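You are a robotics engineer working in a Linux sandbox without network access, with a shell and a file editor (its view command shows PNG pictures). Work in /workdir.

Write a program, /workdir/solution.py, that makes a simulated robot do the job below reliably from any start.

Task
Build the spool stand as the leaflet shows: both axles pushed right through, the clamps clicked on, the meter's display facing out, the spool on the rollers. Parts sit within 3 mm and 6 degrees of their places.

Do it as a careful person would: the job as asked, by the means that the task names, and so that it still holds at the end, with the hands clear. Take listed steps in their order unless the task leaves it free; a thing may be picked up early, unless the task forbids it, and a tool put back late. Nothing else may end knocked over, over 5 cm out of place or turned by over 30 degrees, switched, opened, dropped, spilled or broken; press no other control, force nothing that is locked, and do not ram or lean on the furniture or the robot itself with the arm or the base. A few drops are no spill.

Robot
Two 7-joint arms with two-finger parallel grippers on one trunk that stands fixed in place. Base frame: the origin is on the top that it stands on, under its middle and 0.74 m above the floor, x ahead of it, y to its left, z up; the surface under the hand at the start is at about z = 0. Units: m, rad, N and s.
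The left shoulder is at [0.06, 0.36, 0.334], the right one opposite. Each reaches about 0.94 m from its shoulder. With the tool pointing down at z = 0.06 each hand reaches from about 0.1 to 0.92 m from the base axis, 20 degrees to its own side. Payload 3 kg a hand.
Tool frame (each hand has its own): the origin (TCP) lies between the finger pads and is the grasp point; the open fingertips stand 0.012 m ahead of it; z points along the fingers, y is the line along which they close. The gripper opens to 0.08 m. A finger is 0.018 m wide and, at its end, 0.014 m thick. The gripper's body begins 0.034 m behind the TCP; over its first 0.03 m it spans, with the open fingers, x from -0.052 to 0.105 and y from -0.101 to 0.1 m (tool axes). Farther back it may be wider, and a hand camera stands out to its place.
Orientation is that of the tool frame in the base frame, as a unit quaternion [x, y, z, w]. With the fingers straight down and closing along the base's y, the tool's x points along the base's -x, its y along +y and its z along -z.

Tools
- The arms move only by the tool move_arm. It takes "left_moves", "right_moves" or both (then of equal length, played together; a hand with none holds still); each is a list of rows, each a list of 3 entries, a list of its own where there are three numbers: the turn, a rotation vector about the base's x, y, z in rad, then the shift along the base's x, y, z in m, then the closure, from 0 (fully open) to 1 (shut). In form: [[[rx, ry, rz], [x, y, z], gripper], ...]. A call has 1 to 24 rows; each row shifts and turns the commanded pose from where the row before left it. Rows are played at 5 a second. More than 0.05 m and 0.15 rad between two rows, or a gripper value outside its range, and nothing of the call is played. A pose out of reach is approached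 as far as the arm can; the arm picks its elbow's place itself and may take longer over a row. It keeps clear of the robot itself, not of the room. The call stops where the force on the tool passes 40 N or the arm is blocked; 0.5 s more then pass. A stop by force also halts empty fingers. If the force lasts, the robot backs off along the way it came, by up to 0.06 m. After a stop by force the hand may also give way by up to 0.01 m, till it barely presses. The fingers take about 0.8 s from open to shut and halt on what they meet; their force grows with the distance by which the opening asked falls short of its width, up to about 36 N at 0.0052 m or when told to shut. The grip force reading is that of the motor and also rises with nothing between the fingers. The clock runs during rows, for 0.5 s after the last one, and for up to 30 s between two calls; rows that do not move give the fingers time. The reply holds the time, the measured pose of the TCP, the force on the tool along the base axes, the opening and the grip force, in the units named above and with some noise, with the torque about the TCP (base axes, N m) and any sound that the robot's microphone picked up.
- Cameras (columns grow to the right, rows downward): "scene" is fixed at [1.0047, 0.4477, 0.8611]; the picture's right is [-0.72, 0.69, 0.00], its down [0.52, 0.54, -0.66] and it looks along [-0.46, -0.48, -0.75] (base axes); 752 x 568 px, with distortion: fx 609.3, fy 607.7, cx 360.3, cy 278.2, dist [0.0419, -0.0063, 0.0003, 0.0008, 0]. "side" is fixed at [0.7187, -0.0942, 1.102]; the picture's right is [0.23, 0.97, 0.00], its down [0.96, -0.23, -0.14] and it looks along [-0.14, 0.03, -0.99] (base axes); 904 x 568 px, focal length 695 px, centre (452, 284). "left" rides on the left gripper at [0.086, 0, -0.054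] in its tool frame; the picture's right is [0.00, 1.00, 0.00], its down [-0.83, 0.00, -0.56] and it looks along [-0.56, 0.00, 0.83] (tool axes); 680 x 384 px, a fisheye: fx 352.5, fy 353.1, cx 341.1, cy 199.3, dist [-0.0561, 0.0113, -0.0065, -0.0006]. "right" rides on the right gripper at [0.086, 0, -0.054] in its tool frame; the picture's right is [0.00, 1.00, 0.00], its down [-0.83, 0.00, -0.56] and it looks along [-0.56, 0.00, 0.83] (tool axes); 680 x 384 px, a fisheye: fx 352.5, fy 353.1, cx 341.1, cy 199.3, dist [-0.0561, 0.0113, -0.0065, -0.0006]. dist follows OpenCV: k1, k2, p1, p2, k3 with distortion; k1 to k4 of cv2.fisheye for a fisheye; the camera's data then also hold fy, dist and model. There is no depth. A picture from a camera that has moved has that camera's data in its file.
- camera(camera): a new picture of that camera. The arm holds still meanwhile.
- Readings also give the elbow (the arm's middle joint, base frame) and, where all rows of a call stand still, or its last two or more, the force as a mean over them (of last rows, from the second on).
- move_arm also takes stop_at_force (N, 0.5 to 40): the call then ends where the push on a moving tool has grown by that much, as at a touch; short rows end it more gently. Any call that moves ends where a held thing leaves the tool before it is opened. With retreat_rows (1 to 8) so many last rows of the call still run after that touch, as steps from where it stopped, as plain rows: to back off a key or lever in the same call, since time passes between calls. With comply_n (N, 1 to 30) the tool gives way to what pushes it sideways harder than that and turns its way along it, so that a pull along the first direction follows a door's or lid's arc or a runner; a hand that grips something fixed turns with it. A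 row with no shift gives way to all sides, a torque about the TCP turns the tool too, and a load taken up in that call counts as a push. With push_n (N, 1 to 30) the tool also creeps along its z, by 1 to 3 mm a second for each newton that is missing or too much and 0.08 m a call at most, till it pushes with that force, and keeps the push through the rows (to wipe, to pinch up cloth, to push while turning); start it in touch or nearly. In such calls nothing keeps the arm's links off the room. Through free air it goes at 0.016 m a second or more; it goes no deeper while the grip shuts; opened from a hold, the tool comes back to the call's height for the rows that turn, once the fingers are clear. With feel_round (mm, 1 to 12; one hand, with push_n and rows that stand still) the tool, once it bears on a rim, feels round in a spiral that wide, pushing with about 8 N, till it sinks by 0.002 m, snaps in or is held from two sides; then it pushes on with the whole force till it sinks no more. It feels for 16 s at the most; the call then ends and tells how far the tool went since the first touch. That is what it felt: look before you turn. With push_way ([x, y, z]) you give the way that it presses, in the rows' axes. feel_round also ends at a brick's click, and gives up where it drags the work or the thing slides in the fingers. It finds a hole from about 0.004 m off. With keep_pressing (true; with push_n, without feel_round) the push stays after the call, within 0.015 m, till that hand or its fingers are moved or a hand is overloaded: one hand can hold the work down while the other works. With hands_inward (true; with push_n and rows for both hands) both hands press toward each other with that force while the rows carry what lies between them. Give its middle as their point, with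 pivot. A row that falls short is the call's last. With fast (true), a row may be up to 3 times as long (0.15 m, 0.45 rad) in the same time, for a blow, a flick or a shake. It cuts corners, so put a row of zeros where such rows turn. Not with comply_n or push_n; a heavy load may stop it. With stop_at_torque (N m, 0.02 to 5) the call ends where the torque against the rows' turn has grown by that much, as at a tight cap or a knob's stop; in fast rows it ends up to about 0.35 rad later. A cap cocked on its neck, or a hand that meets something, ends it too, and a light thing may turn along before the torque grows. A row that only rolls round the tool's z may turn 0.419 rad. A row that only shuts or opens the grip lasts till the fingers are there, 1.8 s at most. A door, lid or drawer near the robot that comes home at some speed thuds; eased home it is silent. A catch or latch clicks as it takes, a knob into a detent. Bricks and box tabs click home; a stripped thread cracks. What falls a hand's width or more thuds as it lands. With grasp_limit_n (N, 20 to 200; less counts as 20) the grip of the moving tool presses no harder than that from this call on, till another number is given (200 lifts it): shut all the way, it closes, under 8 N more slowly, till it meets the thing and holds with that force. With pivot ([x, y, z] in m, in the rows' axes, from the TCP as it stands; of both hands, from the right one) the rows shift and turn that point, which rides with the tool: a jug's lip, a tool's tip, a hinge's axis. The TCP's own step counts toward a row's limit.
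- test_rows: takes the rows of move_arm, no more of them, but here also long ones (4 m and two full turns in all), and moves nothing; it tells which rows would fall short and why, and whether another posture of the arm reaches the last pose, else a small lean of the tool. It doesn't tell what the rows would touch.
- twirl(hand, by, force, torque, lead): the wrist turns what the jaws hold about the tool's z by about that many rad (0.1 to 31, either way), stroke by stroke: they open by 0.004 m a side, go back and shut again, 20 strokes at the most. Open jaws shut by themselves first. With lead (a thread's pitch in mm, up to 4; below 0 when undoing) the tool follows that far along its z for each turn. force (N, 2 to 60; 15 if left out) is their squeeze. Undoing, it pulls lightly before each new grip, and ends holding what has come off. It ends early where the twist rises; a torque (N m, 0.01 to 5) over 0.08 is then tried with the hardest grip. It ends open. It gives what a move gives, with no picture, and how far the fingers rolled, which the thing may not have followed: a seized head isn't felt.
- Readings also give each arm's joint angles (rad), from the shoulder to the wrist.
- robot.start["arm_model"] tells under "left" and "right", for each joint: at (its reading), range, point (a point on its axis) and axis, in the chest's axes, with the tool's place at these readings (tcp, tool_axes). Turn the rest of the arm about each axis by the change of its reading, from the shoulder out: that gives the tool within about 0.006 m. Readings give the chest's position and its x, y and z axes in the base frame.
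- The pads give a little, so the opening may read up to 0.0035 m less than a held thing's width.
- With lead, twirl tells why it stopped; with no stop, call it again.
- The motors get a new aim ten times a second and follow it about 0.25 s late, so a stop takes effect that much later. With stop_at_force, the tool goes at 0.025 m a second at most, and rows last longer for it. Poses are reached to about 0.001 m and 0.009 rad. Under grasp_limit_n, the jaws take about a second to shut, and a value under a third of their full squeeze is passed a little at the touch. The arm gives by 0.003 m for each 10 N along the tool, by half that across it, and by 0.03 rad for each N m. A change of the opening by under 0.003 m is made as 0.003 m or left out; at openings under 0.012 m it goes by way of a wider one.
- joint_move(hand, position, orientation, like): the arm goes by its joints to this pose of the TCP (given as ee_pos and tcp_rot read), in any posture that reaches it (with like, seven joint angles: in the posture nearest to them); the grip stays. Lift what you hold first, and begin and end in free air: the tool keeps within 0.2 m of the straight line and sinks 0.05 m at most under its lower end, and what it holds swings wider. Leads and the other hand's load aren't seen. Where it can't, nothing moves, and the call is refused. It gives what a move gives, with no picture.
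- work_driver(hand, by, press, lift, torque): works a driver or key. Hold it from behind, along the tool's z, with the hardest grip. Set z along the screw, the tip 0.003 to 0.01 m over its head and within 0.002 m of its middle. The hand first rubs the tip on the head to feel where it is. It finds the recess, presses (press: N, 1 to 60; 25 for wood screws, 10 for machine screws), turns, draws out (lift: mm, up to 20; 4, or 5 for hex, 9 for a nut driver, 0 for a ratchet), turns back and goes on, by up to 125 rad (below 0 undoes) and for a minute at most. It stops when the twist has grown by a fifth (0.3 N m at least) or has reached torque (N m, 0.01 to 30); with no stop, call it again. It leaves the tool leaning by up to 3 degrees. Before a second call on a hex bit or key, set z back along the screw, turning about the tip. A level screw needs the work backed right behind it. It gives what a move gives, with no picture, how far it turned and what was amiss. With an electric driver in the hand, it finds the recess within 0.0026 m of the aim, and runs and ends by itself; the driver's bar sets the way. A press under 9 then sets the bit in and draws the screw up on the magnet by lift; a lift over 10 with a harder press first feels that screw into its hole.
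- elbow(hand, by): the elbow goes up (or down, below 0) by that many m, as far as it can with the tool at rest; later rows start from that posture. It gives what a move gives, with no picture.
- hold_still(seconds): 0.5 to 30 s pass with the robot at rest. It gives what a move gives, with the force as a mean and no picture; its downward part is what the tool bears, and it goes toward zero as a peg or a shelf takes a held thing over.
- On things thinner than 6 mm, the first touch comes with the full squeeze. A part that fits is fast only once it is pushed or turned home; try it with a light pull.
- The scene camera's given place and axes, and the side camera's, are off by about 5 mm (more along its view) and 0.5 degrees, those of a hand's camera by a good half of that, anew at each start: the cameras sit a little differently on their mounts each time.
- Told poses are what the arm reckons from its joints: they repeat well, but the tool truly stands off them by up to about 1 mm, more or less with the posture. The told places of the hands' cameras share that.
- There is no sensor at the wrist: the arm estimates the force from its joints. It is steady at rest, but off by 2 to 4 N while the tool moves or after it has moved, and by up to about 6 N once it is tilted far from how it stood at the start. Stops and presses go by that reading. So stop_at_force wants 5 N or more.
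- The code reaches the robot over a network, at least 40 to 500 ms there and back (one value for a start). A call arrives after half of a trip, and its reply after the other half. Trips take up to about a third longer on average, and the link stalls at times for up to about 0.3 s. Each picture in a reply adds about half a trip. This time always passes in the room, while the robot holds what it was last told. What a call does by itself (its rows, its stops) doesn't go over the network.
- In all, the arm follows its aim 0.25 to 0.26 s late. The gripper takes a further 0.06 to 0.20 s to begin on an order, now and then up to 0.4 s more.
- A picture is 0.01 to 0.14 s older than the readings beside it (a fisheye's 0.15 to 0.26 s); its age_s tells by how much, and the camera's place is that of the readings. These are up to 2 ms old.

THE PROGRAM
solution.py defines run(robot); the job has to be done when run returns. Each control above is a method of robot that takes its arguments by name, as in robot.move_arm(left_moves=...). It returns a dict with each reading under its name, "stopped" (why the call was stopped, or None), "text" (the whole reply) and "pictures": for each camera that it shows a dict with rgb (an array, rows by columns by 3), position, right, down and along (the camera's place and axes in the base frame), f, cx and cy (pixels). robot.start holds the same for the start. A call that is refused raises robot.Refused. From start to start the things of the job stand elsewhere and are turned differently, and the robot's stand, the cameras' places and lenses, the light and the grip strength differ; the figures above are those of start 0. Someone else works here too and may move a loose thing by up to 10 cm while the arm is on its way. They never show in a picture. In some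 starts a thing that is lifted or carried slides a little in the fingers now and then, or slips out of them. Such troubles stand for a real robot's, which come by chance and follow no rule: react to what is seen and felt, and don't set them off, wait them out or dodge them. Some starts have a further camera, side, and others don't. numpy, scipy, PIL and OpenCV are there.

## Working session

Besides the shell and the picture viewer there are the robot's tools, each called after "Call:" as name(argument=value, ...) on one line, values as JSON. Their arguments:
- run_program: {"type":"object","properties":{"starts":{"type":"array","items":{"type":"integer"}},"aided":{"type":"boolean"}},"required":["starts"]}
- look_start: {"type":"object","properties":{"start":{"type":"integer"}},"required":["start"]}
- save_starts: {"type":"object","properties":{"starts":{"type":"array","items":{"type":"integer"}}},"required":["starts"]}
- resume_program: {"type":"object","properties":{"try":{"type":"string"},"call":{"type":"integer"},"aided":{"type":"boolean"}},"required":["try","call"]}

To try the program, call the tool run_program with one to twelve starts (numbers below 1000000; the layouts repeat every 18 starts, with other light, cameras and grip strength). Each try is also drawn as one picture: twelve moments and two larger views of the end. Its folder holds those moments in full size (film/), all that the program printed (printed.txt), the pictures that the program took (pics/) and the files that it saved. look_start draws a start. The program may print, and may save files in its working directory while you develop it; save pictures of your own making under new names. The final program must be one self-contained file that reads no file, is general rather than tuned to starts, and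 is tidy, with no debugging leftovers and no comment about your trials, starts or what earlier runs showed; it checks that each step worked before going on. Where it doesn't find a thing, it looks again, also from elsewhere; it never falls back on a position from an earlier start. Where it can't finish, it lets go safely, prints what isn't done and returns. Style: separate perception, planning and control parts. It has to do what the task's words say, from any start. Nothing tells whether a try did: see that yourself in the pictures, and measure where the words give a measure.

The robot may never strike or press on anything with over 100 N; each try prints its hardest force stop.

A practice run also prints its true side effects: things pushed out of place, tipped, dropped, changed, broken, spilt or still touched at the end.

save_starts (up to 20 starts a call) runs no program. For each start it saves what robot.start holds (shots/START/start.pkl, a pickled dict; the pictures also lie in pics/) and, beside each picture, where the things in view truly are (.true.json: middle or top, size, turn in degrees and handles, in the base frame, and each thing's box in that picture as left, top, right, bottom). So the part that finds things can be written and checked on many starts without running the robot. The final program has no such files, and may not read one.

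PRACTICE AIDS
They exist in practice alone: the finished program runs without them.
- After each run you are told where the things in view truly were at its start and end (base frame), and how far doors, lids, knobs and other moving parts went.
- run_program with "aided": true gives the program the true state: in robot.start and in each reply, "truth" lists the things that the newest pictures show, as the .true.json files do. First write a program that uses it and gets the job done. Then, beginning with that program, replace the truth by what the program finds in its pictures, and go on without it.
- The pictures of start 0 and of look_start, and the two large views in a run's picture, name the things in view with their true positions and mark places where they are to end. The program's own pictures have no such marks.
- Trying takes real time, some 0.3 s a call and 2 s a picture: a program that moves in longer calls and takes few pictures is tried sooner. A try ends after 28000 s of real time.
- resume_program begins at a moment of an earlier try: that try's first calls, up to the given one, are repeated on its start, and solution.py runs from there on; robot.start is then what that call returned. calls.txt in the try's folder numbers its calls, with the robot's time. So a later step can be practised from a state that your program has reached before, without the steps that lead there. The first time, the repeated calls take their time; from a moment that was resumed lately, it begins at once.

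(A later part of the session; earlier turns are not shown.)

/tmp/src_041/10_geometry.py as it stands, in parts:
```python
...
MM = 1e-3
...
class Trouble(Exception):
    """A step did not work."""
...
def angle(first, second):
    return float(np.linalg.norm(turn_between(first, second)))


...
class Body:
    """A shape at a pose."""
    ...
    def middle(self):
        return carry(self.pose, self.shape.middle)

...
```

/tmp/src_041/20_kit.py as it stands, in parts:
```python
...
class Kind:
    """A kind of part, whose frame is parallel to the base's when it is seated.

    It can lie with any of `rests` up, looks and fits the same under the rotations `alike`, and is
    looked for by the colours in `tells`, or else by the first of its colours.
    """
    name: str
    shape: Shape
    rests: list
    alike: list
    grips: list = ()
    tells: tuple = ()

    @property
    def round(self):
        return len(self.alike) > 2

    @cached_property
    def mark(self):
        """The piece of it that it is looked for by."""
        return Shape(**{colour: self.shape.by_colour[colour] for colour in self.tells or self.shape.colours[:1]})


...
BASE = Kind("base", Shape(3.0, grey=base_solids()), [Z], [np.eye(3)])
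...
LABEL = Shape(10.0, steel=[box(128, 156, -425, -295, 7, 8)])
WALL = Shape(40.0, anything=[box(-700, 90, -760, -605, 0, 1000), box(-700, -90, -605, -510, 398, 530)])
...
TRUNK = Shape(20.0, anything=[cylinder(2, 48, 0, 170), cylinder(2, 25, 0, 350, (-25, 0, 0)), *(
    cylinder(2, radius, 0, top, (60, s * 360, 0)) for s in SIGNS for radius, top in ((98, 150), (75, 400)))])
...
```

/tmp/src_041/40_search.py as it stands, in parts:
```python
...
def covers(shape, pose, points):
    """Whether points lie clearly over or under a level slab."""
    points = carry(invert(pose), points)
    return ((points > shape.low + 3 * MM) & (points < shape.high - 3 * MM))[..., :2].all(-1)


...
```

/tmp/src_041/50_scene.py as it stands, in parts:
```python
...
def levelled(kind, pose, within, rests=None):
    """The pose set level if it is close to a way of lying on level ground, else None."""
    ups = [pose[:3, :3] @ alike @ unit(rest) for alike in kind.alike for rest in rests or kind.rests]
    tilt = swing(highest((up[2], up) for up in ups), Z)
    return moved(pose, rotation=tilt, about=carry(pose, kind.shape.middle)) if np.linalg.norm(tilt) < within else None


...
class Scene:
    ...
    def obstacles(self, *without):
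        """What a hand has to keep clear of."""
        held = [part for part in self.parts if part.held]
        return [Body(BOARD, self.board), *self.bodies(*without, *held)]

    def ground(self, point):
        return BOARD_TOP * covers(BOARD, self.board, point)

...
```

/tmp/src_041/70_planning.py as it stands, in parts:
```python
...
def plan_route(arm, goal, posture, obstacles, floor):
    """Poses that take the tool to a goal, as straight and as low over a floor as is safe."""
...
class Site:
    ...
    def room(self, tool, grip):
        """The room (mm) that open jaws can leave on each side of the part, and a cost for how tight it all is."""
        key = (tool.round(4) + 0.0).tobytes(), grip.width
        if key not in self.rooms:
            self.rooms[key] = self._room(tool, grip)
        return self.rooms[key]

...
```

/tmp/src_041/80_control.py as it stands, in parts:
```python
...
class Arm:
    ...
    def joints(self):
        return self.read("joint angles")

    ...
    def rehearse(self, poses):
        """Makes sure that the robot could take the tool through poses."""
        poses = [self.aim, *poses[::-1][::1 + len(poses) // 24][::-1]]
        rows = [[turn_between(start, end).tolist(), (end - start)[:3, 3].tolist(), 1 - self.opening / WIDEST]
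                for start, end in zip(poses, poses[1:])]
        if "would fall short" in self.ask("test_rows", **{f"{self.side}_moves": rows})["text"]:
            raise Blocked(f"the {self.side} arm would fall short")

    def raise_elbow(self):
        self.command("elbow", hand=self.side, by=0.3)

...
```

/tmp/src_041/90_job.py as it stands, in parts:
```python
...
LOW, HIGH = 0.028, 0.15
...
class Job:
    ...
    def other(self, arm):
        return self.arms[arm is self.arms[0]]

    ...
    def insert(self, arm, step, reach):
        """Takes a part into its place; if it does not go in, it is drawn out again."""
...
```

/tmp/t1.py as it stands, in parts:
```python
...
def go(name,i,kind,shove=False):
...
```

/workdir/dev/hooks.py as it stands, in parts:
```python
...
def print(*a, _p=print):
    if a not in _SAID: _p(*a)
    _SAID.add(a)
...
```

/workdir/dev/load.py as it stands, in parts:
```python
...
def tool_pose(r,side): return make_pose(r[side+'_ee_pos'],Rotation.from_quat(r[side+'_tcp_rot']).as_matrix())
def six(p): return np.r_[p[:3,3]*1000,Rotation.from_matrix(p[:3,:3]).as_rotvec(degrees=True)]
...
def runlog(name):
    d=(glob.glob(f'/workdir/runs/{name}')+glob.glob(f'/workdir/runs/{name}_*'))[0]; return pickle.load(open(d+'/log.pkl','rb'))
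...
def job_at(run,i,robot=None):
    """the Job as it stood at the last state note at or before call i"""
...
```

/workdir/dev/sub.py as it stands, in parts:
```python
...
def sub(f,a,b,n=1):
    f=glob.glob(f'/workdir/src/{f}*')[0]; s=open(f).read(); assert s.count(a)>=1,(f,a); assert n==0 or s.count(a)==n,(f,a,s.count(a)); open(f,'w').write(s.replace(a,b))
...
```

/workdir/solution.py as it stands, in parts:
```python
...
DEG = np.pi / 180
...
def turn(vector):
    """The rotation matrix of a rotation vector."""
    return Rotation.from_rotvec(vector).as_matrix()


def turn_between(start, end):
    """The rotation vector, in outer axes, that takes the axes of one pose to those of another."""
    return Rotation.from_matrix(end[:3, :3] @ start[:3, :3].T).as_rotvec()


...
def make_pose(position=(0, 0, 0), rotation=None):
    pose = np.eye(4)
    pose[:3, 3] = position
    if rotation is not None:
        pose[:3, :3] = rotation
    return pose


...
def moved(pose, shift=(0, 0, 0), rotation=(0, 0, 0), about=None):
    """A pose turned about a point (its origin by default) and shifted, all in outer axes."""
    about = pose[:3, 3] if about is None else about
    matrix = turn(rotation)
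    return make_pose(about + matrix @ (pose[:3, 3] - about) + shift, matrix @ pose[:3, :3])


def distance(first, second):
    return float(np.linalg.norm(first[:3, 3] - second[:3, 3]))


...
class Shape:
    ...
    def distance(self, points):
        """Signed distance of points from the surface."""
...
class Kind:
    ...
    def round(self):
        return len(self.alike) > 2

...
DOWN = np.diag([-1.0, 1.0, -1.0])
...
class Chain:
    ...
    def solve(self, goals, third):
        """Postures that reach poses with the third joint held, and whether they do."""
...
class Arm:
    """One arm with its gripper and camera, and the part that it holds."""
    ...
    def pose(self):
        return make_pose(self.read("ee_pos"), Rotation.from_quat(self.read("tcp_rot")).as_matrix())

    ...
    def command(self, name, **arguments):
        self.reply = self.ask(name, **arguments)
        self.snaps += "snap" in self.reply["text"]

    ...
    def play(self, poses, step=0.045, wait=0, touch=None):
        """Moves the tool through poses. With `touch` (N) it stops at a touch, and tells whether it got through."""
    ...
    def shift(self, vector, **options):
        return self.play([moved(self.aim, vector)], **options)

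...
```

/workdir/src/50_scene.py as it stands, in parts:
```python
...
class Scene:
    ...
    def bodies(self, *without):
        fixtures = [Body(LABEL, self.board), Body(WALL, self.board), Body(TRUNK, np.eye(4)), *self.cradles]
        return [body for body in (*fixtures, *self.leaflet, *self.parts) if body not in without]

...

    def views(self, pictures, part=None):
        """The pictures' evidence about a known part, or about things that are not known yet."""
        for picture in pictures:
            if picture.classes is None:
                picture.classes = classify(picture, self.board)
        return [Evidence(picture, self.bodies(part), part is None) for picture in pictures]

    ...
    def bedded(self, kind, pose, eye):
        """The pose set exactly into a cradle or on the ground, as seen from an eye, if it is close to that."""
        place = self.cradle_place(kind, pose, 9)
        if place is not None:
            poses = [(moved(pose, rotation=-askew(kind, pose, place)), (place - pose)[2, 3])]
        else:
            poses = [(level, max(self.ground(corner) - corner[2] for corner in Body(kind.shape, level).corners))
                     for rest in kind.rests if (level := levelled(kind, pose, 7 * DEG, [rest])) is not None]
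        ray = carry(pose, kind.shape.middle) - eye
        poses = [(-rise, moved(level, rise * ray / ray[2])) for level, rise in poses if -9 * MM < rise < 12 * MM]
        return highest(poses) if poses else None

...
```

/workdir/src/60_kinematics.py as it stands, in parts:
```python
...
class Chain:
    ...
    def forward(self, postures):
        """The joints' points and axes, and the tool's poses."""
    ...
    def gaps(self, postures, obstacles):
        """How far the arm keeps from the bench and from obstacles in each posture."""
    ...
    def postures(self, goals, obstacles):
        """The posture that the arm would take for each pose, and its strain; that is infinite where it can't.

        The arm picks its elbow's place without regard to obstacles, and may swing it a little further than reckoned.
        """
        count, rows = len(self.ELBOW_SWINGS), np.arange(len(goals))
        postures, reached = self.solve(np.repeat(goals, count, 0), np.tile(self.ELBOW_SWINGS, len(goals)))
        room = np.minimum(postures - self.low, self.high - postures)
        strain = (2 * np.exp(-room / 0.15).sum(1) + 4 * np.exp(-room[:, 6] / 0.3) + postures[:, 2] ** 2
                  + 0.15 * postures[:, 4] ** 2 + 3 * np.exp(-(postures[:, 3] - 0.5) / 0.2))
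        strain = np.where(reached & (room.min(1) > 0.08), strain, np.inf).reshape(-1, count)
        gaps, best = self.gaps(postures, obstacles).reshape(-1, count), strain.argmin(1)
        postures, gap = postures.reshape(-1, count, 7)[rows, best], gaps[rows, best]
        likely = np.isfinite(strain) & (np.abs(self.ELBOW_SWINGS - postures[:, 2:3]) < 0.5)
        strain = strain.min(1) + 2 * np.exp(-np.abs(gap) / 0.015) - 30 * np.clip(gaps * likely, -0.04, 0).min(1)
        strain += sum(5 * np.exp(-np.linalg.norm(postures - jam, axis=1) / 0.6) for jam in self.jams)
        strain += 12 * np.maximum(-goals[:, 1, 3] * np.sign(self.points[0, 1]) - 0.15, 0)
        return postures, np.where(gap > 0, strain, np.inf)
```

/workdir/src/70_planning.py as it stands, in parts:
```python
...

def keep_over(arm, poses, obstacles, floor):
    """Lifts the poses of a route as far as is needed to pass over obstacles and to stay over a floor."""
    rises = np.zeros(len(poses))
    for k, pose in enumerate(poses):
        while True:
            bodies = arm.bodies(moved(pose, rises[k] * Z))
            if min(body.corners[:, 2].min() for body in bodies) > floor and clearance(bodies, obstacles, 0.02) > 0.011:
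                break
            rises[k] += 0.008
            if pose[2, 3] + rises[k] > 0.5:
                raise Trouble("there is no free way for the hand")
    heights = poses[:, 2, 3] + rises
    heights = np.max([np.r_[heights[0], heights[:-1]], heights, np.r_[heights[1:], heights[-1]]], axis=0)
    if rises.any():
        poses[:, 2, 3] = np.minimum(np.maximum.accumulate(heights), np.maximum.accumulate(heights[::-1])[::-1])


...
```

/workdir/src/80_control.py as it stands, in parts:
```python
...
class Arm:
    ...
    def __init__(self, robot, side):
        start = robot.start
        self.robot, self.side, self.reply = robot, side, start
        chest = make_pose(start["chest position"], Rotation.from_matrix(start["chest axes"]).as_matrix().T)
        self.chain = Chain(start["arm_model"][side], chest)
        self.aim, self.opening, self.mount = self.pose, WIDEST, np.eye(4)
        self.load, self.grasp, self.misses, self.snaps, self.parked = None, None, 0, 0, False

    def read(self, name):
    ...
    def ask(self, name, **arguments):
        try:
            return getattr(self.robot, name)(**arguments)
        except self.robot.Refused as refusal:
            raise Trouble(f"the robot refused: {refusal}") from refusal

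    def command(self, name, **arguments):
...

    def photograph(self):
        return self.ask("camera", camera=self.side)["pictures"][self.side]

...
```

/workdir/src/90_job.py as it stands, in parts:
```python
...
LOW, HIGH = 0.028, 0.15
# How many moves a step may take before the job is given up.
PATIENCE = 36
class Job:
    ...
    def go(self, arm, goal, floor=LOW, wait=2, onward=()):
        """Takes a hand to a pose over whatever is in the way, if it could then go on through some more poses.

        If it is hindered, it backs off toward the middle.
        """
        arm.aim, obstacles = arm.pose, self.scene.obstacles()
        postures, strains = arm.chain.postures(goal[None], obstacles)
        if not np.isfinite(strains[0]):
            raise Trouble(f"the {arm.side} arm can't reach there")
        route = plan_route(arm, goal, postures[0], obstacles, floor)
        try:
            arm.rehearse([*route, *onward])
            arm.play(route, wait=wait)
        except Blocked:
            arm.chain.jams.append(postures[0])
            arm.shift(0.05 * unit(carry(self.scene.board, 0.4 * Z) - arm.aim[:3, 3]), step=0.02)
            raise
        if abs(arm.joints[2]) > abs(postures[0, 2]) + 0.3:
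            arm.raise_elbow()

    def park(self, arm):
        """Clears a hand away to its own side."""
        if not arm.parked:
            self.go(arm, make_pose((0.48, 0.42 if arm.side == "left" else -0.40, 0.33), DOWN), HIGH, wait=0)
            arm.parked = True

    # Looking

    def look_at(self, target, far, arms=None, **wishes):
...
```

```bash
cd /workdir; cat /tmp/blk.py; python /tmp/blk.py runs/03[3-9]* runs/042* 2>&1 | cut -c1-250; grep -n "WALL" -A4 src/20_kit.py | head -30
```

```text
import sys; sys.path.insert(0,'/workdir/dev')
from load import *
for name in sys.argv[1:]:
    name=name.split('/')[-1]
    try: log,notes=runlog(name)
    except Exception: continue
    for i,(m,k,r) in enumerate(log):
        st=r.get('stopped') or ''
        if 'blocked' in st:
            try: job,step=job_at(name,i)
            except Exception: print(name,i,'early'); continue
            side='right' if 'right' in st else 'left'; a=job.arms[side=='right']; q=np.array(r[side+'_joint angles'])
            pts,axes,tool=a.chain.forward(q[None]); B=invert(job.scene.board)
            obs=job.scene.obstacles(); g=[(a.chain.gaps(q[None],[o])[0],o) for o in obs]; gg,o=min(g,key=lambda x:x[0])
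            nm=getattr(o,'kind',None) and o.kind.name or {id(WALL):'wall',id(LEAFLET):'leaflet',id(TRUNK):'trunk'}.get(id(o.shape),'?')
            print(name,i,side,st[st.index('blocked')+8:][:28],'q',q,'elbow',carry(B,pts[0,3]),'wrist',carry(B,pts[0,4]),'tcp',carry(B,tool[0,:3,3]),'gap %.3f %s'%(gg,nm))
033_start70 477 right  the commanded pose is now t q [-0.03  0.17 -0.27  2.13  0.78  1.63  0.62] elbow [-0.42 -0.1   0.63] wrist [-0.26 -0.4   0.44] tcp [-0.16 -0.3   0.27] gap 0.013 wall
037_start87 504 right (forearm on something outsid q [ 1.74 -0.48 -1.6   2.46 -0.39  0.93 -1.37] elbow [-0.31 -0.43  0.61] wrist [-0.03 -0.28  0.39] tcp [ 0.   -0.21  0.18] gap -0.014 wall
039_start36 526 right (forearm on something outsid q [-0.21  0.47 -0.05  2.33  1.35  1.68 -2.3 ] elbow [-0.21 -0.4   0.58] wrist [-0.01 -0.46  0.24] tcp [ 0.02 -0.25  0.16] gap -0.011 wall
039_start45 267 right (forearm on something outsid q [-0.52  0.45  0.46  1.83 -0.12  1.21 -1.97] elbow [-0.22 -0.42  0.59] wrist [ 0.13 -0.42  0.42] tcp [ 0.16 -0.4   0.2 ] gap -0.019 wall
039_start45 274 right (forearm on something outsid q [-0.68  0.31  0.44  2.42  0.54  0.68 -2.17] elbow [-0.27 -0.43  0.61] wrist [-0.03 -0.45  0.3 ] tcp [ 0.03 -0.4   0.09] gap -0.040 wall
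039_start45 284 right (forearm on something outsid q [-0.57  0.35  0.43  2.53  0.18  0.32 -1.92] elbow [-0.25 -0.42  0.61] wrist [-0.05 -0.4   0.27] tcp [ 0.03 -0.39  0.06] gap -0.000 wall
039_start45 293 right (forearm on something outsid q [-0.43  0.39  0.29  2.5   0.3   0.29 -2.02] elbow [-0.23 -0.41  0.6 ] wrist [-0.05 -0.4   0.25] tcp [ 0.03 -0.4   0.04] gap -0.002 wall
039_start45 301 right (forearm on something outsid q [-0.42  0.38  0.22  2.42  0.69  0.55 -2.42] elbow [-0.24 -0.41  0.6 ] wrist [-0.03 -0.43  0.27] tcp [ 0.03 -0.4   0.05] gap -0.016 wall
039_start45 311 right (forearm on something outsid q [-0.39  0.39  0.2   2.42  0.73  0.55 -2.46] elbow [-0.23 -0.41  0.6 ] wrist [-0.03 -0.43  0.26] tcp [ 0.03 -0.4   0.05] gap -0.014 wall
039_start45 320 right (forearm on something outsid q [-0.38  0.4   0.19  2.42  0.73  0.54 -2.46] elbow [-0.23 -0.41  0.59] wrist [-0.03 -0.42  0.26] tcp [ 0.03 -0.4   0.04] gap -0.008 wall
039_start45 330 right (forearm on something outsid q [-0.36  0.4   0.17  2.41  0.75  0.55 -2.47] elbow [-0.23 -0.41  0.59] wrist [-0.02 -0.43  0.26] tcp [ 0.03 -0.4   0.04] gap -0.007 wall
039_start45 340 right (forearm on something outsid q [-0.44  0.43  0.26  2.42  0.7   0.49 -2.44] elbow [-0.23 -0.42  0.59] wrist [-0.03 -0.42  0.25] tcp [ 0.03 -0.39  0.03] gap -0.012 wall
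039_start45 398 right (forearm on something outsid q [-0.07  0.73 -0.12  1.39  0.59  1.57  0.67] elbow [-0.15 -0.38  0.51] wrist [ 0.22 -0.45  0.38] tcp [ 0.22 -0.35  0.18] gap -0.004 wall
039_start45 532 right (forearm on something outsid q [-0.32  0.6   0.33  2.32  1.47  1.41  0.25] elbow [-0.18 -0.4   0.55] wrist [-0.   -0.34  0.2 ] tcp [ 0.02 -0.14  0.12] gap -0.024 wall
039_start48 360 right (forearm on something outsid q [-0.47  0.57  0.63  2.08  0.67  1.31 -1.29] elbow [-0.19 -0.41  0.56] wrist [ 0.08 -0.3   0.3 ] tcp [ 0.03 -0.14  0.15] gap -0.032 wall
042_start38 213 right (forearm on something outsid q [-0.57  0.4   0.46  2.29 -0.36  0.51  0.22] elbow [-0.24 -0.42  0.6 ] wrist [ 0.02 -0.41  0.3 ] tcp [ 0.11 -0.39  0.1 ] gap -0.012 wall
042_start49 161 right  the commanded pose is now t q [-0.4   0.47  0.28  2.26 -0.33  0.43  0.14] elbow [-0.21 -0.41  0.58] wrist [ 0.02 -0.41  0.27] tcp [ 0.11 -0.39  0.06] gap -0.019 wall
190:WALL = Shape(40.0, anything=[box(-700, 90, -760, -605, 0, 1000), box(-700, -90, -605, -510, 398, 530)])
191-BENCH = Shape(100.0, anything=[box(-300, 204, -595, 590, -30, 0)])
192-
193-
194-def forks(ys, inner, seat, top):
```

```bash
cd /workdir; cat > /tmp/a2.py <<'E'
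import sys; sys.path.insert(0,'/workdir/dev')
from load import *
def show(name,lo,hi):
    log,notes=runlog(name); job,step=job_at(name,hi); a=job.arms[1]; wall=[Body(WALL,job.scene.board)]
    print(name, 'board',six(job.scene.board))
    for i in range(lo,hi+1):
        m,k,r=log[i]
        if 'right_joint angles' not in r or m in('test_rows','camera') or 'left_moves' in k: continue
        q=np.array(r['right_joint angles']); p=tool_pose(r,'right')
        pl,s=a.chain.postures(p[None],job.scene.obstacles())
        print(i,m[:5],'q',q,'tcp',p[:3,3],'z',p[:3,2],'gap %.3f'%a.chain.gaps(q[None],wall)[0],'| plan',pl[0,[2,4,5]],'%.3f'%a.chain.gaps(pl,wall)[0],(r.get('stopped') or '')[:15])
show('042_start38',196,222); show('042_start49',145,172)
E
python /tmp/a2.py | cut -c1-220
```

```text
042_start38 board [481.17 -12.15  -0.03  -0.     0.    -0.14]
209 move_ q [-0.43 -0.16  0.56  2.62 -0.29  0.58  1.41] tcp [ 0.5  -0.33  0.21] z [ 0.12 -0.23 -0.97] gap 0.110 | plan [ 0.   -0.43  0.61] 0.092 
210 elbow q [-0.43 -0.16  0.56  2.62 -0.29  0.58  1.41] tcp [ 0.5  -0.33  0.21] z [ 0.12 -0.23 -0.97] gap 0.110 | plan [ 0.   -0.43  0.61] 0.092 
213 move_ q [-0.57  0.4   0.46  2.29 -0.36  0.51  0.22] tcp [ 0.59 -0.4   0.1 ] z [ 0.01 -0.   -1.  ] gap -0.011 | plan [ 0.   -0.    0.48] 0.037 stopped in row 
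214 move_ q [-0.56  0.3   0.52  2.34 -0.29  0.55  0.24] tcp [ 0.58 -0.37  0.12] z [ 0.01 -0.   -1.  ] gap 0.018 | plan [ 0.   -0.    0.53] 0.059 
216 move_ q [-0.42 -0.15  0.55  2.62 -0.3   0.57  1.42] tcp [ 0.5  -0.33  0.21] z [ 0.13 -0.22 -0.97] gap 0.108 | plan [ 0.   -0.43  0.6 ] 0.091 
217 elbow q [-0.42 -0.15  0.55  2.62 -0.3   0.57  1.42] tcp [ 0.5  -0.33  0.21] z [ 0.13 -0.22 -0.97] gap 0.108 | plan [ 0.   -0.43  0.6 ] 0.091 
220 move_ q [-0.38  0.35  0.21  2.47 -0.41  0.07  0.22] tcp [ 0.58 -0.41  0.09] z [ 0.26 -0.01 -0.97] gap -0.002 | plan [0.   0.18 0.06] 0.041 
222 move_ q [-0.32  0.4   0.15  2.44 -0.43  0.05  0.26] tcp [ 0.58 -0.41  0.07] z [ 0.26 -0.01 -0.97] gap 0.003 | plan [0.   0.17 0.03] 0.036 
042_start49 board [481.3  -10.84  -0.02  -0.     0.    -0.14]
151 elbow q [-0.1  -0.38  0.01  2.48  0.01  1.04 -0.1 ] tcp [ 0.48 -0.4   0.33] z [-0.    0.01 -1.  ] gap 0.034 | plan [0.   0.01 1.05] 0.034 
153 move_ q [-0.28 -0.14  0.4   2.61 -0.34  0.58  1.46] tcp [ 0.51 -0.33  0.21] z [ 0.13 -0.23 -0.97] gap 0.102 | plan [ 0.   -0.43  0.6 ] 0.091 
154 elbow q [-0.28 -0.14  0.4   2.61 -0.34  0.58  1.45] tcp [ 0.51 -0.33  0.21] z [ 0.13 -0.23 -0.97] gap 0.102 | plan [ 0.   -0.43  0.6 ] 0.091 
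157 move_ q [-0.44  0.39  0.33  2.28 -0.27  0.5   0.1 ] tcp [ 0.59 -0.41  0.09] z [ 0.   -0.01 -1.  ] gap -0.003 | plan [ 0.   -0.01  0.48] 0.033 
158 elbow q [-0.44  0.39  0.33  2.28 -0.27  0.5   0.1 ] tcp [ 0.59 -0.41  0.09] z [ 0.   -0.01 -1.  ] gap -0.003 | plan [ 0.   -0.01  0.48] 0.033 
160 move_ q [-0.43  0.43  0.31  2.27 -0.3   0.47  0.12] tcp [ 0.59 -0.41  0.08] z [ 0.   -0.01 -1.  ] gap -0.010 | plan [ 0.   -0.01  0.45] 0.028 
161 move_ q [-0.4   0.47  0.28  2.26 -0.33  0.43  0.14] tcp [ 0.59 -0.41  0.06] z [ 0.01 -0.01 -1.  ] gap -0.018 | plan [ 0.   -0.02  0.41] 0.023 stopped in row 
163 move_ q [-0.25 -0.14  0.38  2.62 -0.34  0.58  1.45] tcp [ 0.5  -0.33  0.21] z [ 0.13 -0.22 -0.97] gap 0.101 | plan [ 0.   -0.43  0.6 ] 0.091 
164 elbow q [-0.25 -0.14  0.38  2.62 -0.34  0.58  1.45] tcp [ 0.5  -0.33  0.21] z [ 0.13 -0.22 -0.97] gap 0.101 | plan [ 0.   -0.43  0.6 ] 0.091 
167 move_ q [-0.29  0.34  0.15  2.48 -0.24  0.06  0.08] tcp [ 0.58 -0.41  0.09] z [ 0.26 -0.   -0.97] gap 0.009 | plan [0.   0.2  0.06] 0.041 
169 move_ q [-0.27  0.39  0.12  2.46 -0.25  0.04  0.09] tcp [ 0.58 -0.41  0.07] z [ 0.26 -0.   -0.97] gap 0.011 | plan [0.   0.28 0.04] 0.037 
170 move_ q [-0.21  0.49  0.07  2.41 -0.26 -0.01  0.1 ] tcp [ 0.59 -0.41  0.05] z [ 0.26 -0.   -0.97] gap -0.002 | plan [-0.45  1.23  0.21] 0.062 
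171 move_ q [-0.21  0.49  0.07  2.41 -0.26 -0.01  0.1 ] tcp [ 0.59 -0.41  0.05] z [ 0.26 -0.   -0.97] gap -0.002 | plan [-0.45  1.23  0.21] 0.062 
172 move_ q [-0.25  0.43  0.11  2.43 -0.25  0.03  0.09] tcp [ 0.59 -0.41  0.07] z [ 0.26 -0.   -0.97] gap 0.006 | plan [0.   0.3  0.03] 0.034 
```

```bash
cd /workdir; sed -n 205,216p runs/042_start38/calls.txt | cut -c1-150; cat dev/build.sh; cat dev/probe.py | head -40; python - <<'E'
import sys; sys.path.insert(0,'/workdir/dev')
from load import *
job,step=job_at('042_start38',210)
for a in job.arms: print(a.side,a.chain.low,a.chain.high)
E
```

```text
205 342.6 s camera
206 345.6 s test_rows
207 350.4 s move_arm
208 350.5 s test_rows
209 354.3 s move_arm
210 355.2 s elbow
211 355.3 s camera
212 358.5 s test_rows
213 361.9 s move_arm
214 363.1 s move_arm
215 365.8 s test_rows
216 369.2 s move_arm
#!/bin/bash
# build.sh [final]  : concatenates src/*.py (+ dev hooks unless 'final') into solution.py
cd /workdir
if [ "$1" = final ]; then cat src/*.py | grep -v '^ *NOTE' > solution.py
else cat src/*.py dev/hooks.py ${1:+dev/$1} > solution.py; fi
python -m py_compile solution.py && wc -l solution.py


def run(robot):
    arms = [Arm(robot, s) for s in ("left", "right")]
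    for a in arms:
        a.play([make_pose((0.48, 0.42 if a.side == "left" else -0.40, 0.33), DOWN)], wait=1)
    out = []
    def test(arm, poses, tag):
        rows = [[turn_between(a, b).tolist(), (b - a)[:3, 3].tolist(), 0.3] for a, b in zip([arm.aim, *poses], poses)]
        try:
            r = robot.test_rows(**{arm.side + "_moves": rows})
            out.append((arm.side, tag, poses, r["text"]))
        except robot.Refused as e:
            out.append((arm.side, tag, poses, "REFUSED " + str(e)))
    def via(arm, yaw, rot, pos):
        s = 1 if arm.side == "left" else -1
        return [make_pose((0.45, 0.2 * s, 0.25), turn(yaw / 2 * DEG * Z) @ DOWN), make_pose((0.42, pos[1], 0.2), rot)]
    spool = np.array([0.134, 0.163, 0.08])
    for arm in arms:
        for yaw in (45, -135):
            for lean in (-30, -15, 0, 15, 30, 45, 60):
                rot = turn(45 * DEG * Z) @ turn(lean * DEG * Y) @ turn((yaw - 45) * DEG * Z) @ DOWN
                g = make_pose(spool - 0.05 * rot[:, 2], rot)
                y = yaw if arm.side == "left" or yaw > 0 else yaw + 360
                test(arm, via(arm, y, rot, g[:3, 3]) + [moved(backed(g, 0.045), 0.05 * Z), backed(g, 0.045), g, moved(g, 0.04 * Z)], ("spool", yaw, lean))
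    arm = arms[0]
    for y in np.arange(-0.35, 0.46, 0.05):
        for z in (0.03, 0.13):
            for yaw in (0, -45, -90, -135, -180):
                for lean in (0, 30):
                    if lean and yaw in (-45, -135): continue
                    rot = turn(lean * DEG * Y) @ turn(yaw * DEG * Z) @ DOWN
                    test(arm, via(arm, yaw, rot, (0, y)) + [make_pose((x, y, z), rot) for x in np.linspace(0.40, 0.02, 20)], ("ray", y, z, yaw, lean))
    import pickle
    pickle.dump((out, robot.start["arm_model"], [a.reply for a in arms]), open("probe.pkl", "wb"))
    print(out[0][3][:600]); print(out[-1][3][:900])
left [-2.86 -1.73 -2.86  0.1  -2.86 -0.2  -3.65] [2.86 1.73 2.86 3.04 2.86 3.12 2.08]
right [-2.86 -1.73 -2.86  0.1  -2.86 -0.2  -3.65] [2.86 1.73 2.86 3.04 2.86 3.12 2.08]
```

```bash
cd /workdir; cat > dev/probe2.py <<'E'


def run(robot):
    np.set_printoptions(precision=2, suppress=True)
    arm = Arm(robot, "right"); arm.opening = 30
    def say(tag): print(tag, arm.joints, arm.pose[:3, 3].round(3), arm.reply["stopped"], arm.reply["time"])
    def unswing(third):
        q, ok = arm.chain.solve(arm.pose[None], np.array([third]))
        before = arm.pose
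        try:
            arm.command("joint_move", hand="right", position=arm.pose[:3, 3].tolist(), orientation=Rotation.from_matrix(arm.pose[:3, :3]).as_quat().tolist(), like=q[0].tolist())
        except Trouble as t: print(t)
        say(f"unswing {third} {q[0]} moved {distance(before, arm.pose)*1000:.1f}")
        arm.aim = arm.pose
    say("start"); look = arm.pose
    goal = make_pose((0.59, -0.33, 0.16), turn(0 * Z) @ DOWN)
    def route(g): return [moved(arm.aim, s * (g - arm.aim)[:3, 3], s * turn_between(arm.aim, g)) for s in np.linspace(0, 1, 6)[1:]]
    import pickle
    goal = moved(look, np.array([0.09, 0, -0.05]), np.array([0, 0, 60 * DEG]))
    arm.play(route(goal), wait=2); say("at goal")
    unswing(0.0); print(arm.reply["text"][:700])
    arm.shift(-0.03 * Z, step=0.004, wait=2); say("lower")
    arm.shift(-0.03 * Y, step=0.01, wait=2); say("toward wall")
    unswing(-0.3)
    arm.shift(0.03 * Z, step=0.004, wait=2); say("raise")
    arm.play(route(look), wait=2); say("back at look")
    unswing(0.0)
    arm.play(route(goal), wait=2); say("at goal")
E
cat src/*.py dev/probe2.py > solution.py
```

```text
(no output)
```

Call:
resume_program(try="042_start38", call=210)

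```text
start 38: the program ran to its end; ended at 376 s after 9 calls; force stops 0; side effects: none; picture: runs/043_start38/film.png
truly, at the start (base frame, m): side cheek middle [0.55, -0.405, 0.027], turned 90.0 degrees; side cheek middle [0.55, -0.343, 0.027], turned 90.0 degrees; red bearing middle [0.589, -0.265, 0.019], turned 0.0 degrees; red bearing middle [0.589, -0.205, 0.019], turned 0.0 degrees; red bearing middle [0.519, -0.265, 0.019], turned 0.0 degrees; red bearing middle [0.519, -0.205, 0.019], turned 0.0 degrees; flanged roller middle [0.429, -0.235, 0.026], turned 0.0 degrees; knobbed axle middle [0.594, 0.222, 0.021], turned 0.0 degrees; flanged roller middle [0.359, -0.235, 0.026], turned 0.0 degrees; knobbed axle middle [0.534, 0.222, 0.021], turned 0.0 degrees; desiccant cartridge middle [0.57, -0.135, 0.022], turned 90.0 degrees; humidity meter middle [0.602, 0.447, 0.021], turned -90.0 degrees; filament guide middle [0.42, -0.135, 0.048], turned 90.0 degrees; sample spool middle [0.41, 0.32, 0.08], turned -144.0 degrees; bearing clamp middle [0.395, -0.405, 0.022], turned 90.0 degrees; bearing clamp middle [0.395, -0.343, 0.022], turned 90.0 degrees
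truly, at the end (base frame, m): side cheek middle [0.55, -0.405, 0.027], turned 90.0 degrees; side cheek middle [0.5, 0.026, 0.037], turned -90.0 degrees; red bearing middle [0.589, -0.265, 0.019], turned 0.0 degrees; red bearing middle [0.589, -0.205, 0.019], turned 0.0 degrees; red bearing middle [0.519, -0.265, 0.019], turned 0.0 degrees; red bearing middle [0.519, -0.205, 0.019], turned 0.0 degrees; flanged roller middle [0.429, -0.235, 0.026], turned 0.0 degrees; knobbed axle middle [0.595, 0.222, 0.021], turned 0.0 degrees; flanged roller middle [0.359, -0.235, 0.026], turned 0.0 degrees; knobbed axle middle [0.535, 0.222, 0.021], turned 0.0 degrees; desiccant cartridge middle [0.5, -0.01, 0.032], turned 90.0 degrees; humidity meter middle [0.602, 0.447, 0.021], turned -90.0 degrees; filament guide middle [0.42, -0.135, 0.048], turned 90.0 degrees; sample spool middle [0.41, 0.32, 0.08], turned -131.0 degrees; bearing clamp middle [0.395, -0.405, 0.022], turned 90.0 degrees; bearing clamp middle [0.395, -0.343, 0.022], turned 90.0 degrees
start [-0.43 -0.16  0.56  2.62 -0.29  0.58  1.41] [ 0.5  -0.33  0.21] None 355.2
at goal [-0.52  0.21  0.54  2.44 -0.41  0.28  0.37] [ 0.59 -0.33  0.16] None 358.2
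unswing 0.0 [ 0.06  0.18  0.    2.45 -0.07  0.25  0.13] moved 0.5 [ 0.06  0.18  0.    2.45 -0.08  0.26  0.13] [ 0.59 -0.33  0.16] None 360.0
time: 360.0
left_ee_pos: [0.4802, 0.419, 0.3304]
left_tcp_rot: [0.0, 1.0, 0.002, -0.002]
left_force: [-0.1, 1.4, 1.3]
left_torque: [-0.18, -0.24, 0.15]
left_grip_width: 0.0224
left_grip_force: 0.0
left_joint angles: [-0.019, -0.37, -0.112, 2.463, -0.051, 1.051, -0.098]
left_elbow: [0.0221, 0.3679, 0.658]
right_ee_pos: [0.5934, -0.3254, 0.1583]
right_tcp_rot: [-0.002, 0.992, -0.003, 0.126]
right_force: [1.7, 1.1, 1.8]
right_torque: [-0.29, -0.14, -0.37]
right_grip_width: 0.0301
right_grip_force: 0.0
right_joint angles: [0.058, 0.176, 0.003, 2.449, -0.082, 0.264, 0.131]
right_elbow: [0.1967, -0.3521, 0.6309]
chest position: [-0.0, 0.0001, 0.3338]
chest axes: [[1.0, 0.0, 0.0], [0.0, 1.0, 0.0], 
lower [ 0.06  0.26  0.    2.45 -0.08  0.18  0.13] [ 0.59 -0.33  0.13] None 362.6
toward wall [-0.02  0.26  0.03  2.45 -0.04  0.17  0.04] [ 0.59 -0.35  0.13] None 364.2
unswing -0.3 [ 0.36  0.27 -0.3   2.44  0.32  0.19 -0.23] moved 0.3 [ 0.33  0.27 -0.28  2.44  0.3   0.19 -0.22] [ 0.59 -0.35  0.13] None 365.6
raise [ 0.38  0.19 -0.34  2.45  0.2   0.26 -0.14] [ 0.59 -0.35  0.16] None 368.2
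back at look [ 0.62 -0.15 -0.5   2.6  -0.55  0.65  1.59] [ 0.5  -0.33  0.21] None 371.2
unswing 0.0 [ 0.12 -0.13  0.    2.61 -0.44  0.62  1.51] moved 0.8 [ 0.2  -0.13 -0.08  2.61 -0.45  0.62  1.52] [ 0.5  -0.33  0.21] None 372.9
at goal [-0.    0.18  0.06  2.46 -0.11  0.25  0.15] [ 0.59 -0.33  0.16] None 375.9
```

```bash
cd /workdir; cat dev/sub.py; grep -n "def covers" -A5 src/*.py; grep -n "^BASE\b\|^BASE =\|BOARD_TOP =" -A8 src/20_kit.py | head -50; cat > /tmp/a3.py <<'E'
import sys; sys.path.insert(0,'/workdir/dev')
from load import *
log,notes=runlog('042_start38'); job,step=job_at('042_start38',210); a=job.arms[1]
for i in (209,213,222):
    p=tool_pose(log[i][2],'right')
    for d in (0.2,0.3,0.6):
        q,ok=a.chain.solve(np.array([p,p]),np.array([0.3,0.3-d])); m=a.chain.forward(q.mean(0)[None])[2][0]
        print(i,d,ok,'dev mm',np.round((m-p)[:3,3]*1000,1),'deg %.2f'%(angle(m,p)/DEG),q[1]-q[0])
E
python /tmp/a3.py
```

```text
import glob
def sub(f,a,b,n=1):
    f=glob.glob(f'/workdir/src/{f}*')[0]; s=open(f).read(); assert s.count(a)>=1,(f,a); assert n==0 or s.count(a)==n,(f,a,s.count(a)); open(f,'w').write(s.replace(a,b))
def between(f,a,b,new):
    """replaces from the start of a up to (not including) b; b=None: to the end"""
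    f=glob.glob(f'/workdir/src/{f}*')[0]; s=open(f).read(); i=s.index(a); j=len(s) if b is None else s.index(b,i+1); open(f,'w').write(s[:i]+new+s[j:])
src/40_search.py:46:def covers(shape, pose, points):
src/40_search.py-47-    """Whether points lie clearly over or under a level slab."""
src/40_search.py-48-    points = carry(invert(pose), points)
src/40_search.py-49-    return ((points > shape.low + 3 * MM) & (points < shape.high - 3 * MM))[..., :2].all(-1)
src/40_search.py-50-
src/40_search.py-51-
73:BASE = Kind("base", Shape(3.0, grey=base_solids()), [Z], [np.eye(3)])
74-CARTRIDGE = Kind(
75-    "cartridge", Shape(orange=[box(-13.9, 13.9, -17.9, 17.9, 0, 25.3)], grey=[box(-14, 14, -18, 18, 25.3, 28)]),
76-    [Z, X, Y, -Z], turns(Z, 2),
77-    [Grip((0, 0, 20), Y, 36, (7, 3)), Grip((0, 0, 14), Z, 28, (0, 6), 2),
78-     *(Grip((0, 0, z), axis, width, (0, 7), 2) for z in (4, 14) for axis, width in ((X, 28), (Y, 36)))],
79-    ("orange", "grey"))
80-CHEEK = Kind(
81-    "cheek", Shape(blue=cheek_solids()), [Z, Y, -Z], turns(Z, 2),
--
188:BOARD_TOP = 8 * MM
189-LABEL = Shape(10.0, steel=[box(128, 156, -425, -295, 7, 8)])
190-WALL = Shape(40.0, anything=[box(-700, 90, -760, -605, 0, 1000), box(-700, -90, -605, -510, 398, 530)])
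191-BENCH = Shape(100.0, anything=[box(-300, 204, -595, 590, -30, 0)])
192-
193-
194-def forks(ys, inner, seat, top):
195-    """Forks that a rod lies in."""
196-    return [box(x0, x1, y - 2.5, y + 2.5, 8, z) for y in ys
209 0.2 [ True  True] dev mm [-0.   0.1  0.3] deg 0.04 [ 0.2   0.01 -0.2  -0.   -0.05  0.01  0.03]
209 0.3 [ True  True] dev mm [0.1 0.1 0.7] deg 0.08 [ 0.29  0.01 -0.3  -0.   -0.07  0.02  0.05]
209 0.6 [ True  True] dev mm [0.5 0.3 2.7] deg 0.29 [ 0.59  0.   -0.6  -0.01 -0.13  0.03  0.09]
213 0.2 [ True  True] dev mm [-0.5  0.1 -1.1] deg 0.17 [ 0.21 -0.02 -0.2   0.    0.15 -0.01 -0.11]
213 0.3 [ True  True] dev mm [-1.1  0.2 -2.3] deg 0.38 [ 0.32 -0.02 -0.3   0.    0.23 -0.01 -0.16]
213 0.6 [ True  True] dev mm [-4.6  0.4 -9.1] deg 1.49 [ 0.64 -0.   -0.6   0.    0.45 -0.   -0.32]
222 0.2 [ True  True] dev mm [ 0.5  2.3 -1.3] deg 0.51 [ 0.28 -0.03 -0.2   0.05  0.51 -0.06 -0.39]
222 0.3 [ True  True] dev mm [ 3.8  4.2 -2.3] deg 1.07 [ 0.45 -0.04 -0.3   0.05  0.93 -0.06 -0.72]
222 0.6 [ True  True] dev mm [  8.2  -3.5 -10.1] deg 3.06 [ 0.85  0.   -0.6  -0.01  1.62  0.02 -1.26]
```

```bash
cd /workdir; sed -n 55,73p src/20_kit.py; cat > /tmp/e1.py <<'E'
import sys; sys.path.insert(0,'/workdir/dev')
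from sub import *
sub('70','''def keep_over(arm''','''def plan_swing(arm, poses, wall):
    """Postures by which the elbow swings away with the tool at rest, if the arm would graze the wall in some poses."""
    def gap(change):
        return arm.chain.gaps(arm.chain.solve(np.array(poses), arm.joints[2] + change)[0], [wall]).min()

    count = 0 if gap(0) > 0.025 else max(range(-3, 4), key=lambda k: min(gap(0.2 * k), 0.025) - 0.004 * abs(k))
    thirds = arm.joints[2] + np.linspace(0, 0.2 * count, abs(count) + 1)
    postures, reached = arm.chain.solve(np.tile(arm.aim, (len(thirds), 1, 1)), thirds)
    smooth = reached.all() and np.abs(np.diff([arm.joints, *postures], axis=0)).max() < 0.6
    return postures[1:] if smooth else []


def keep_over(arm''')
sub('80','''    def photograph(self):''','''    def swing_elbow(self, postures):
        """Goes through postures that leave the tool where it is, as far as the robot will."""
        place, turned = self.aim[:3, 3].tolist(), Rotation.from_matrix(self.aim[:3, :3]).as_quat().tolist()
        with contextlib.suppress(Trouble):
            for posture in postures:
                self.command("joint_move", hand=self.side, position=place, orientation=turned, like=posture.tolist())

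    def photograph(self):''')
sub('80','''            return getattr(self.robot, name)(**arguments)
        except self.robot.Refused as refusal:
            raise Trouble(f"the robot refused: {refusal}") from refusal
''','''            reply = getattr(self.robot, name)(**arguments)
        except self.robot.Refused as refusal:
            raise Trouble(f"the robot refused: {refusal}") from refusal
        self.crowded = "meet the other arm" in reply["text"]
        return reply
''')
sub('80','''        self.load, self.grasp, self.misses, self.snaps, self.parked = None, None, 0, 0, False
''','''        self.load, self.grasp, self.misses, self.snaps = None, None, 0, 0
        self.parked, self.crowded = False, False
''')
sub('90','''        If it is hindered, it backs off toward the middle.
''','''        If it is hindered, it backs off toward the middle, and the other hand makes room if that was in the way.
''')
sub('90','''        route = plan_route(arm, goal, postures[0], obstacles, floor)
        try:
            arm.rehearse([*route, *onward])
            arm.play(route, wait=wait)
        except Blocked:
            arm.chain.jams.append(postures[0])
            arm.shift(''','''        route = plan_route(arm, goal, postures[0], obstacles, floor)
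        arm.swing_elbow(plan_swing(arm, [*route, *onward], self.scene.wall))
        try:
            arm.rehearse([*route, *onward])
            arm.play(route, wait=wait)
        except Blocked:
            arm.chain.jams.append(postures[0])
            if arm.crowded and self.other(arm).parked:
                self.park(self.other(arm), far=True)
            arm.shift(''')
sub('90','''            arm.raise_elbow()

    def park(self, arm):
        """Clears a hand away to its own side."""
        if not arm.parked:
            self.go(arm, make_pose((0.48, 0.42 if arm.side == "left" else -0.40, 0.33), DOWN), HIGH, wait=0)
            arm.parked = True
''','''            arm.raise_elbow()
        arm.swing_elbow(plan_swing(arm, [goal, *onward], self.scene.wall))

    def park(self, arm, far=False):
        """Clears a hand away to its own side."""
        if far or not arm.parked:
            arm.parked, place = False, np.add((0.48, 0.42 if arm.side == "left" else -0.40, 0.33), far * FURTHER)
            self.go(arm, make_pose(place, DOWN), HIGH, wait=0)
            arm.parked = True
''')
sub('90','''# How many moves a step''','''# How much further than as a rule a hand is cleared away when the other one needs the room.
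FURTHER = np.array([0.16, 0, 0.12])
# How many moves a step''')
sub('50','''    @property
    def base(self):''','''    @property
    def wall(self):
        return Body(WALL, self.board)

    @property
    def base(self):''')
sub('50','''[Body(LABEL, self.board), Body(WALL, self.board), Body(TRUNK''','''[Body(LABEL, self.board), self.wall, Body(TRUNK''')
sub('60','''axis=1) / 0.6) for jam''','''axis=1) / 0.4) for jam''')
sub('50','''            poses = [(level, max(self.ground(corner) - corner[2] for corner in Body(kind.shape, level).corners))
                     for rest in kind.rests if (level := levelled(kind, pose, 7 * DEG, [rest])) is not None]
''','''            poses = [(level, self.rise_to_ground(Body(kind.shape, level)))
                     for rest in kind.rests if (level := levelled(kind, pose, 7 * DEG, [rest])) is not None]
''')
sub('50','''    def views(self, pictures''','''    def rise_to_ground(self, body):
        """How much higher a level body would be if it lay on the bench, the board or the base's plate."""
        plate = PLATE_TOP if self.base and covers(BASE.shape, self.base.pose, body.middle) else 0.0
        return plate + max(self.ground(corner) - corner[2] for corner in body.corners)

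    def views(self, pictures''')
sub('20','''BOARD_TOP = 8 * MM''','''BOARD_TOP, PLATE_TOP = 8 * MM, 10 * MM''')
E
python /tmp/e1.py; dev/build.sh; awk 'length>120' src/*.py; grep -n "plan_route" src/*.py; cat /tmp/t1.py
```

```text
                   box(s * 28.4, s * 51.6, -4.4, 4.4, 20, 23)]
        for side in SIGNS:
            solids += [box(s * x0, s * x1, side * 4.4, side * 6, 20, top)
                       for x0, x1, top in ((28.4, 34.5, 37), (34.5, 45.5, 28), (45.5, 51.6, 37))]
    return solids


def base_solids():
    solids = [box(-97.5, 97.5, -57.6, 57.6, 0.8, 9.4), *tray(0, 0, 15.3, 19.3, 2.1, 10, 17.8),
              *tray(83, 0, 8.1, 25.1, 2.2, 10, 18.5), *tray(-85, 0, 7, 7, 2.2, 10, 26.9)]
    for side in SIGNS:
        solids += tray(0, side * 36, 61.2, 7.2, 2, 10, 22.5)
        for x in (-40, 40):
            solids += [box(x + x0, x + x1, side * 11, side * 17, 10, top)
                       for x0, x1, top in ((-15.7, -12.65, 47), (-12.65, 12.65, 31.7), (12.65, 15.7, 47))]
    return solids


BASE = Kind("base", Shape(3.0, grey=base_solids()), [Z], [np.eye(3)])
2477 solution.py
        NOTE and [NOTE("found", Part(kind.shape, body.pose, kind), body.pose, quality, around) for body, quality in chosen.items()]
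        NOTE("push", self.load, self.load.pose, short(), (self.reply["stopped"], self.read("force"), invert(goal) @ self.pose))
src/70_planning.py:66:def plan_route(arm, goal, posture, obstacles, floor):
src/90_job.py:42:        route = plan_route(arm, goal, postures[0], obstacles, floor)
import sys; sys.path.insert(0,'/workdir/dev')
from load import *
import load
from notes import picture_at, truth_err
load.NOTE=lambda what,part,pose,a,b: what=='confirm' and print('   ',what,'%.2f'%a,b)
def go(name,i,kind,shove=False):
    log,notes=runlog(name); job,step=job_at(name,i-1); s=job.scene
    prev=[n for n in notes if n[0]<i and n[1] in('found','confirm') and n[2]==kind][-1]
    s.parts=[p for p in s.parts if not(p.kind.name==kind and np.linalg.norm(p.middle-carry(prev[3],p.shape.middle))<0.03)]
    part=Part(KIND[kind].shape,prev[3],KIND[kind]); s.parts.append(part)
    s.confirm(part,[picture_at(log,notes,i)],4)
    print(name,i,truth_err(log,i,kind,part.pose),'tilt %.0f'%np.degrees(np.arccos(part.pose[2,2])))
    if shove:
        t=time.time(); r=job.plan_pick(part,step); print('pick',bool(r),time.time()-t)
        t=time.time(); p=plan_shove(job.arms,part,open_tracks(part,s,[]),s); print('shove',p and p[2],time.time()-t)
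go('039_start36',104,'cheek'); go('039_start37',151,'cheek'); go('039_start45',504,'cheek'); go('039_start38',1222,'meter',1); go('039_start38',1225,'meter',1)
```

```bash
cd /workdir; export OMP_NUM_THREADS=1; cat > /tmp/a4.py <<'E'
import sys; sys.path.insert(0,'/workdir/dev')
from load import *
for name in sys.argv[1:]:
    name=name.split('/')[-1]; log,notes=runlog(name)
    assert all('text' in c[2] for c in log)
    job,_=job_at(name,len(log)); wall=job.scene.wall; last=log[0][2]; out=[]; n=0; T=0
    for i,(m,k,r) in enumerate(log):
        if 'right_joint angles' in r and m not in('test_rows','camera'): last=r
        if m=='test_rows':
            side='left' if 'left_moves' in k else 'right'; a=job.arms[side=='right']; a.reply=last; a.aim=a.pose; poses=[a.aim]
            for rot,sh,_ in k[side+'_moves']: poses.append(moved(poses[-1],np.array(sh),np.array(rot)))
            t=time.time(); sw=plan_swing(a,poses,wall); T+=time.time()-t; n+=1
            g=lambda th:a.chain.gaps(a.chain.solve(np.array(poses),th)[0],[wall]).min()
            blk=any('blocked' in (c[2].get('stopped') or '') for c in log[i+1:i+6])
            if len(sw) or blk or g(a.joints[2])<0.005: out.append('%d%s%s q3 %.2f>%s g %.0f>%.0f'%(i,side[0],' BLK' if blk else '',a.joints[2],'%.2f'%sw[-1][2] if len(sw) else '-',1000*g(a.joints[2]),1000*g(sw[-1][2] if len(sw) else a.joints[2])))
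    print(name,n,'%.1fs'%T,' | '.join(out))
E
python /tmp/a4.py runs/042_start{36,38,40,49,83} runs/039_start{45,48} | cut -c1-1100; python - <<'E'
import sys; sys.path.insert(0,'/workdir/dev')
from load import *
log,notes=runlog('042_start37')
print([(n[0],n[1],round(n[4],2)) for n in notes if n[2]=='guide' and n[1] in('found','confirm')][:12])
E
```

```text
042_start36 175 2.0s 102r q3 -0.37>-0.17 g 21>27 | 558r q3 -0.45>-0.25 g 19>26
042_start38 238 2.8s 1r q3 0.01>0.61 g -30>-13 | 208r BLK q3 0.13>- g 37>37 | 212r BLK q3 0.56>-0.04 g -64>24 | 215r q3 0.52>0.32 g 17>34 | 219r q3 0.55>-0.06 g -72>44 | 227r q3 0.12>- g -1>-1 | 672r q3 0.35>0.15 g 6>38 | 732r q3 0.37>0.17 g 9>33 | 818r q3 0.54>-0.06 g -46>31 | 826r q3 0.09>-0.11 g 18>34
042_start40 122 1.4s 
042_start49 135 1.5s 156r BLK q3 0.40>-0.20 g -46>51 | 162r q3 0.28>-0.12 g -17>41 | 166r q3 0.38>-0.02 g -55>40
042_start83 173 1.8s 55r q3 -0.30>-0.50 g 20>25
039_start45 337 5.0s 245r q3 0.16>-0.04 g 16>47 | 263r BLK q3 0.17>-0.03 g 16>33 | 266r BLK q3 0.19>-0.01 g 5>23 | 269r BLK q3 0.49>0.29 g 6>23 | 273r BLK q3 0.33>-0.27 g -44>-14 | 276r q3 0.49>0.09 g -5>6 | 279r BLK q3 0.71>0.11 g -80>12 | 285r q3 0.43>0.03 g -0>22 | 288r BLK q3 0.69>0.09 g -71>14 | 294r q3 0.29>0.09 g -2>17 | 297r BLK q3 0.51>-0.09 g -51>-23 | 302r q3 0.22>0.02 g -15>-4 | 306r BLK q3 0.22>-0.38 g -31>-2 | 312r q3 0.20>-0.01 g -13>-2 | 316r BLK q3 0.19>-0.41 g -30>-0 | 321r q3 0.19>-0.01 g -8>-2 | 325r BLK q3 0.18>-0.42 g -29>0 | 331r q3 0.17>-0.03 g -7>-2 | 335r BLK q3 0.16>-0.44 g -28>2 | 341r q3 0.26>0.06 g -12>-2 | 351r q3 0.70>0.50 g 14>37 | 376r q3 -0.13>-0.33 g 14>24 | 379r q3 -0.04>-0.24 g 5>27 | 394r BLK q3 -0.16>- g 86>86 | 397r BLK q3 -0.01>-0.61 g -26>46 | 400r q3 -0.11>-0.31 g 13>36 | 502r q3 0.32>0.12 g 16>37 | 505r q3 -0.02>-0.62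 g -35>-8 | 514r q3 -0.10>-0.70 g -19>20 | 533r q3 0.33>-0.07 g -24>31 | 924r q3 -0.74>-0.14 g -31>22 | 962r q3 -0.43>-0.23 g 20>27 | 1102r q3 0.17>-0.03 g -10>29
039_start48 237 3.1s 132r q3 0.15>-0.05 g 15>49 | 191r q3 0.23>0.02 g 5>36 | 218r q3 0.55>0.35 g 16>29 | 226r q3 0.43>0.03 g -28>37 | 234r q3 0.23>0.03 g 15>41 | 253r q3 0.49>0.29 g 11>50 | 359r BLK q3 0.45>0.05 g -13>42 | 362r q3 0.68>0.28 g -13>42 | 692r q3 -0.16>-0.36 g 15>22 | 797r q3 -0.42>-0.22 g 20>27 | 813r q3 -0.39>-0.19 g 21>27 | 825r q3 -0.39>-0.19 g 20>27 | 853r q3 -0.48>-0.28 g 18>25
[(31, 'found', np.float64(0.65)), (555, 'confirm', np.float64(0.93)), (559, 'confirm', np.float64(0.97)), (595, 'found', np.float64(0.77)), (598, 'confirm', np.float64(1.0)), (602, 'confirm', np.float64(0.73)), (630, 'found', np.float64(0.81)), (633, 'confirm', np.float64(1.0)), (636, 'confirm', np.float64(0.77)), (664, 'found', np.float64(0.8)), (667, 'confirm', np.float64(1.0)), (670, 'confirm', np.float64(0.74))]
```

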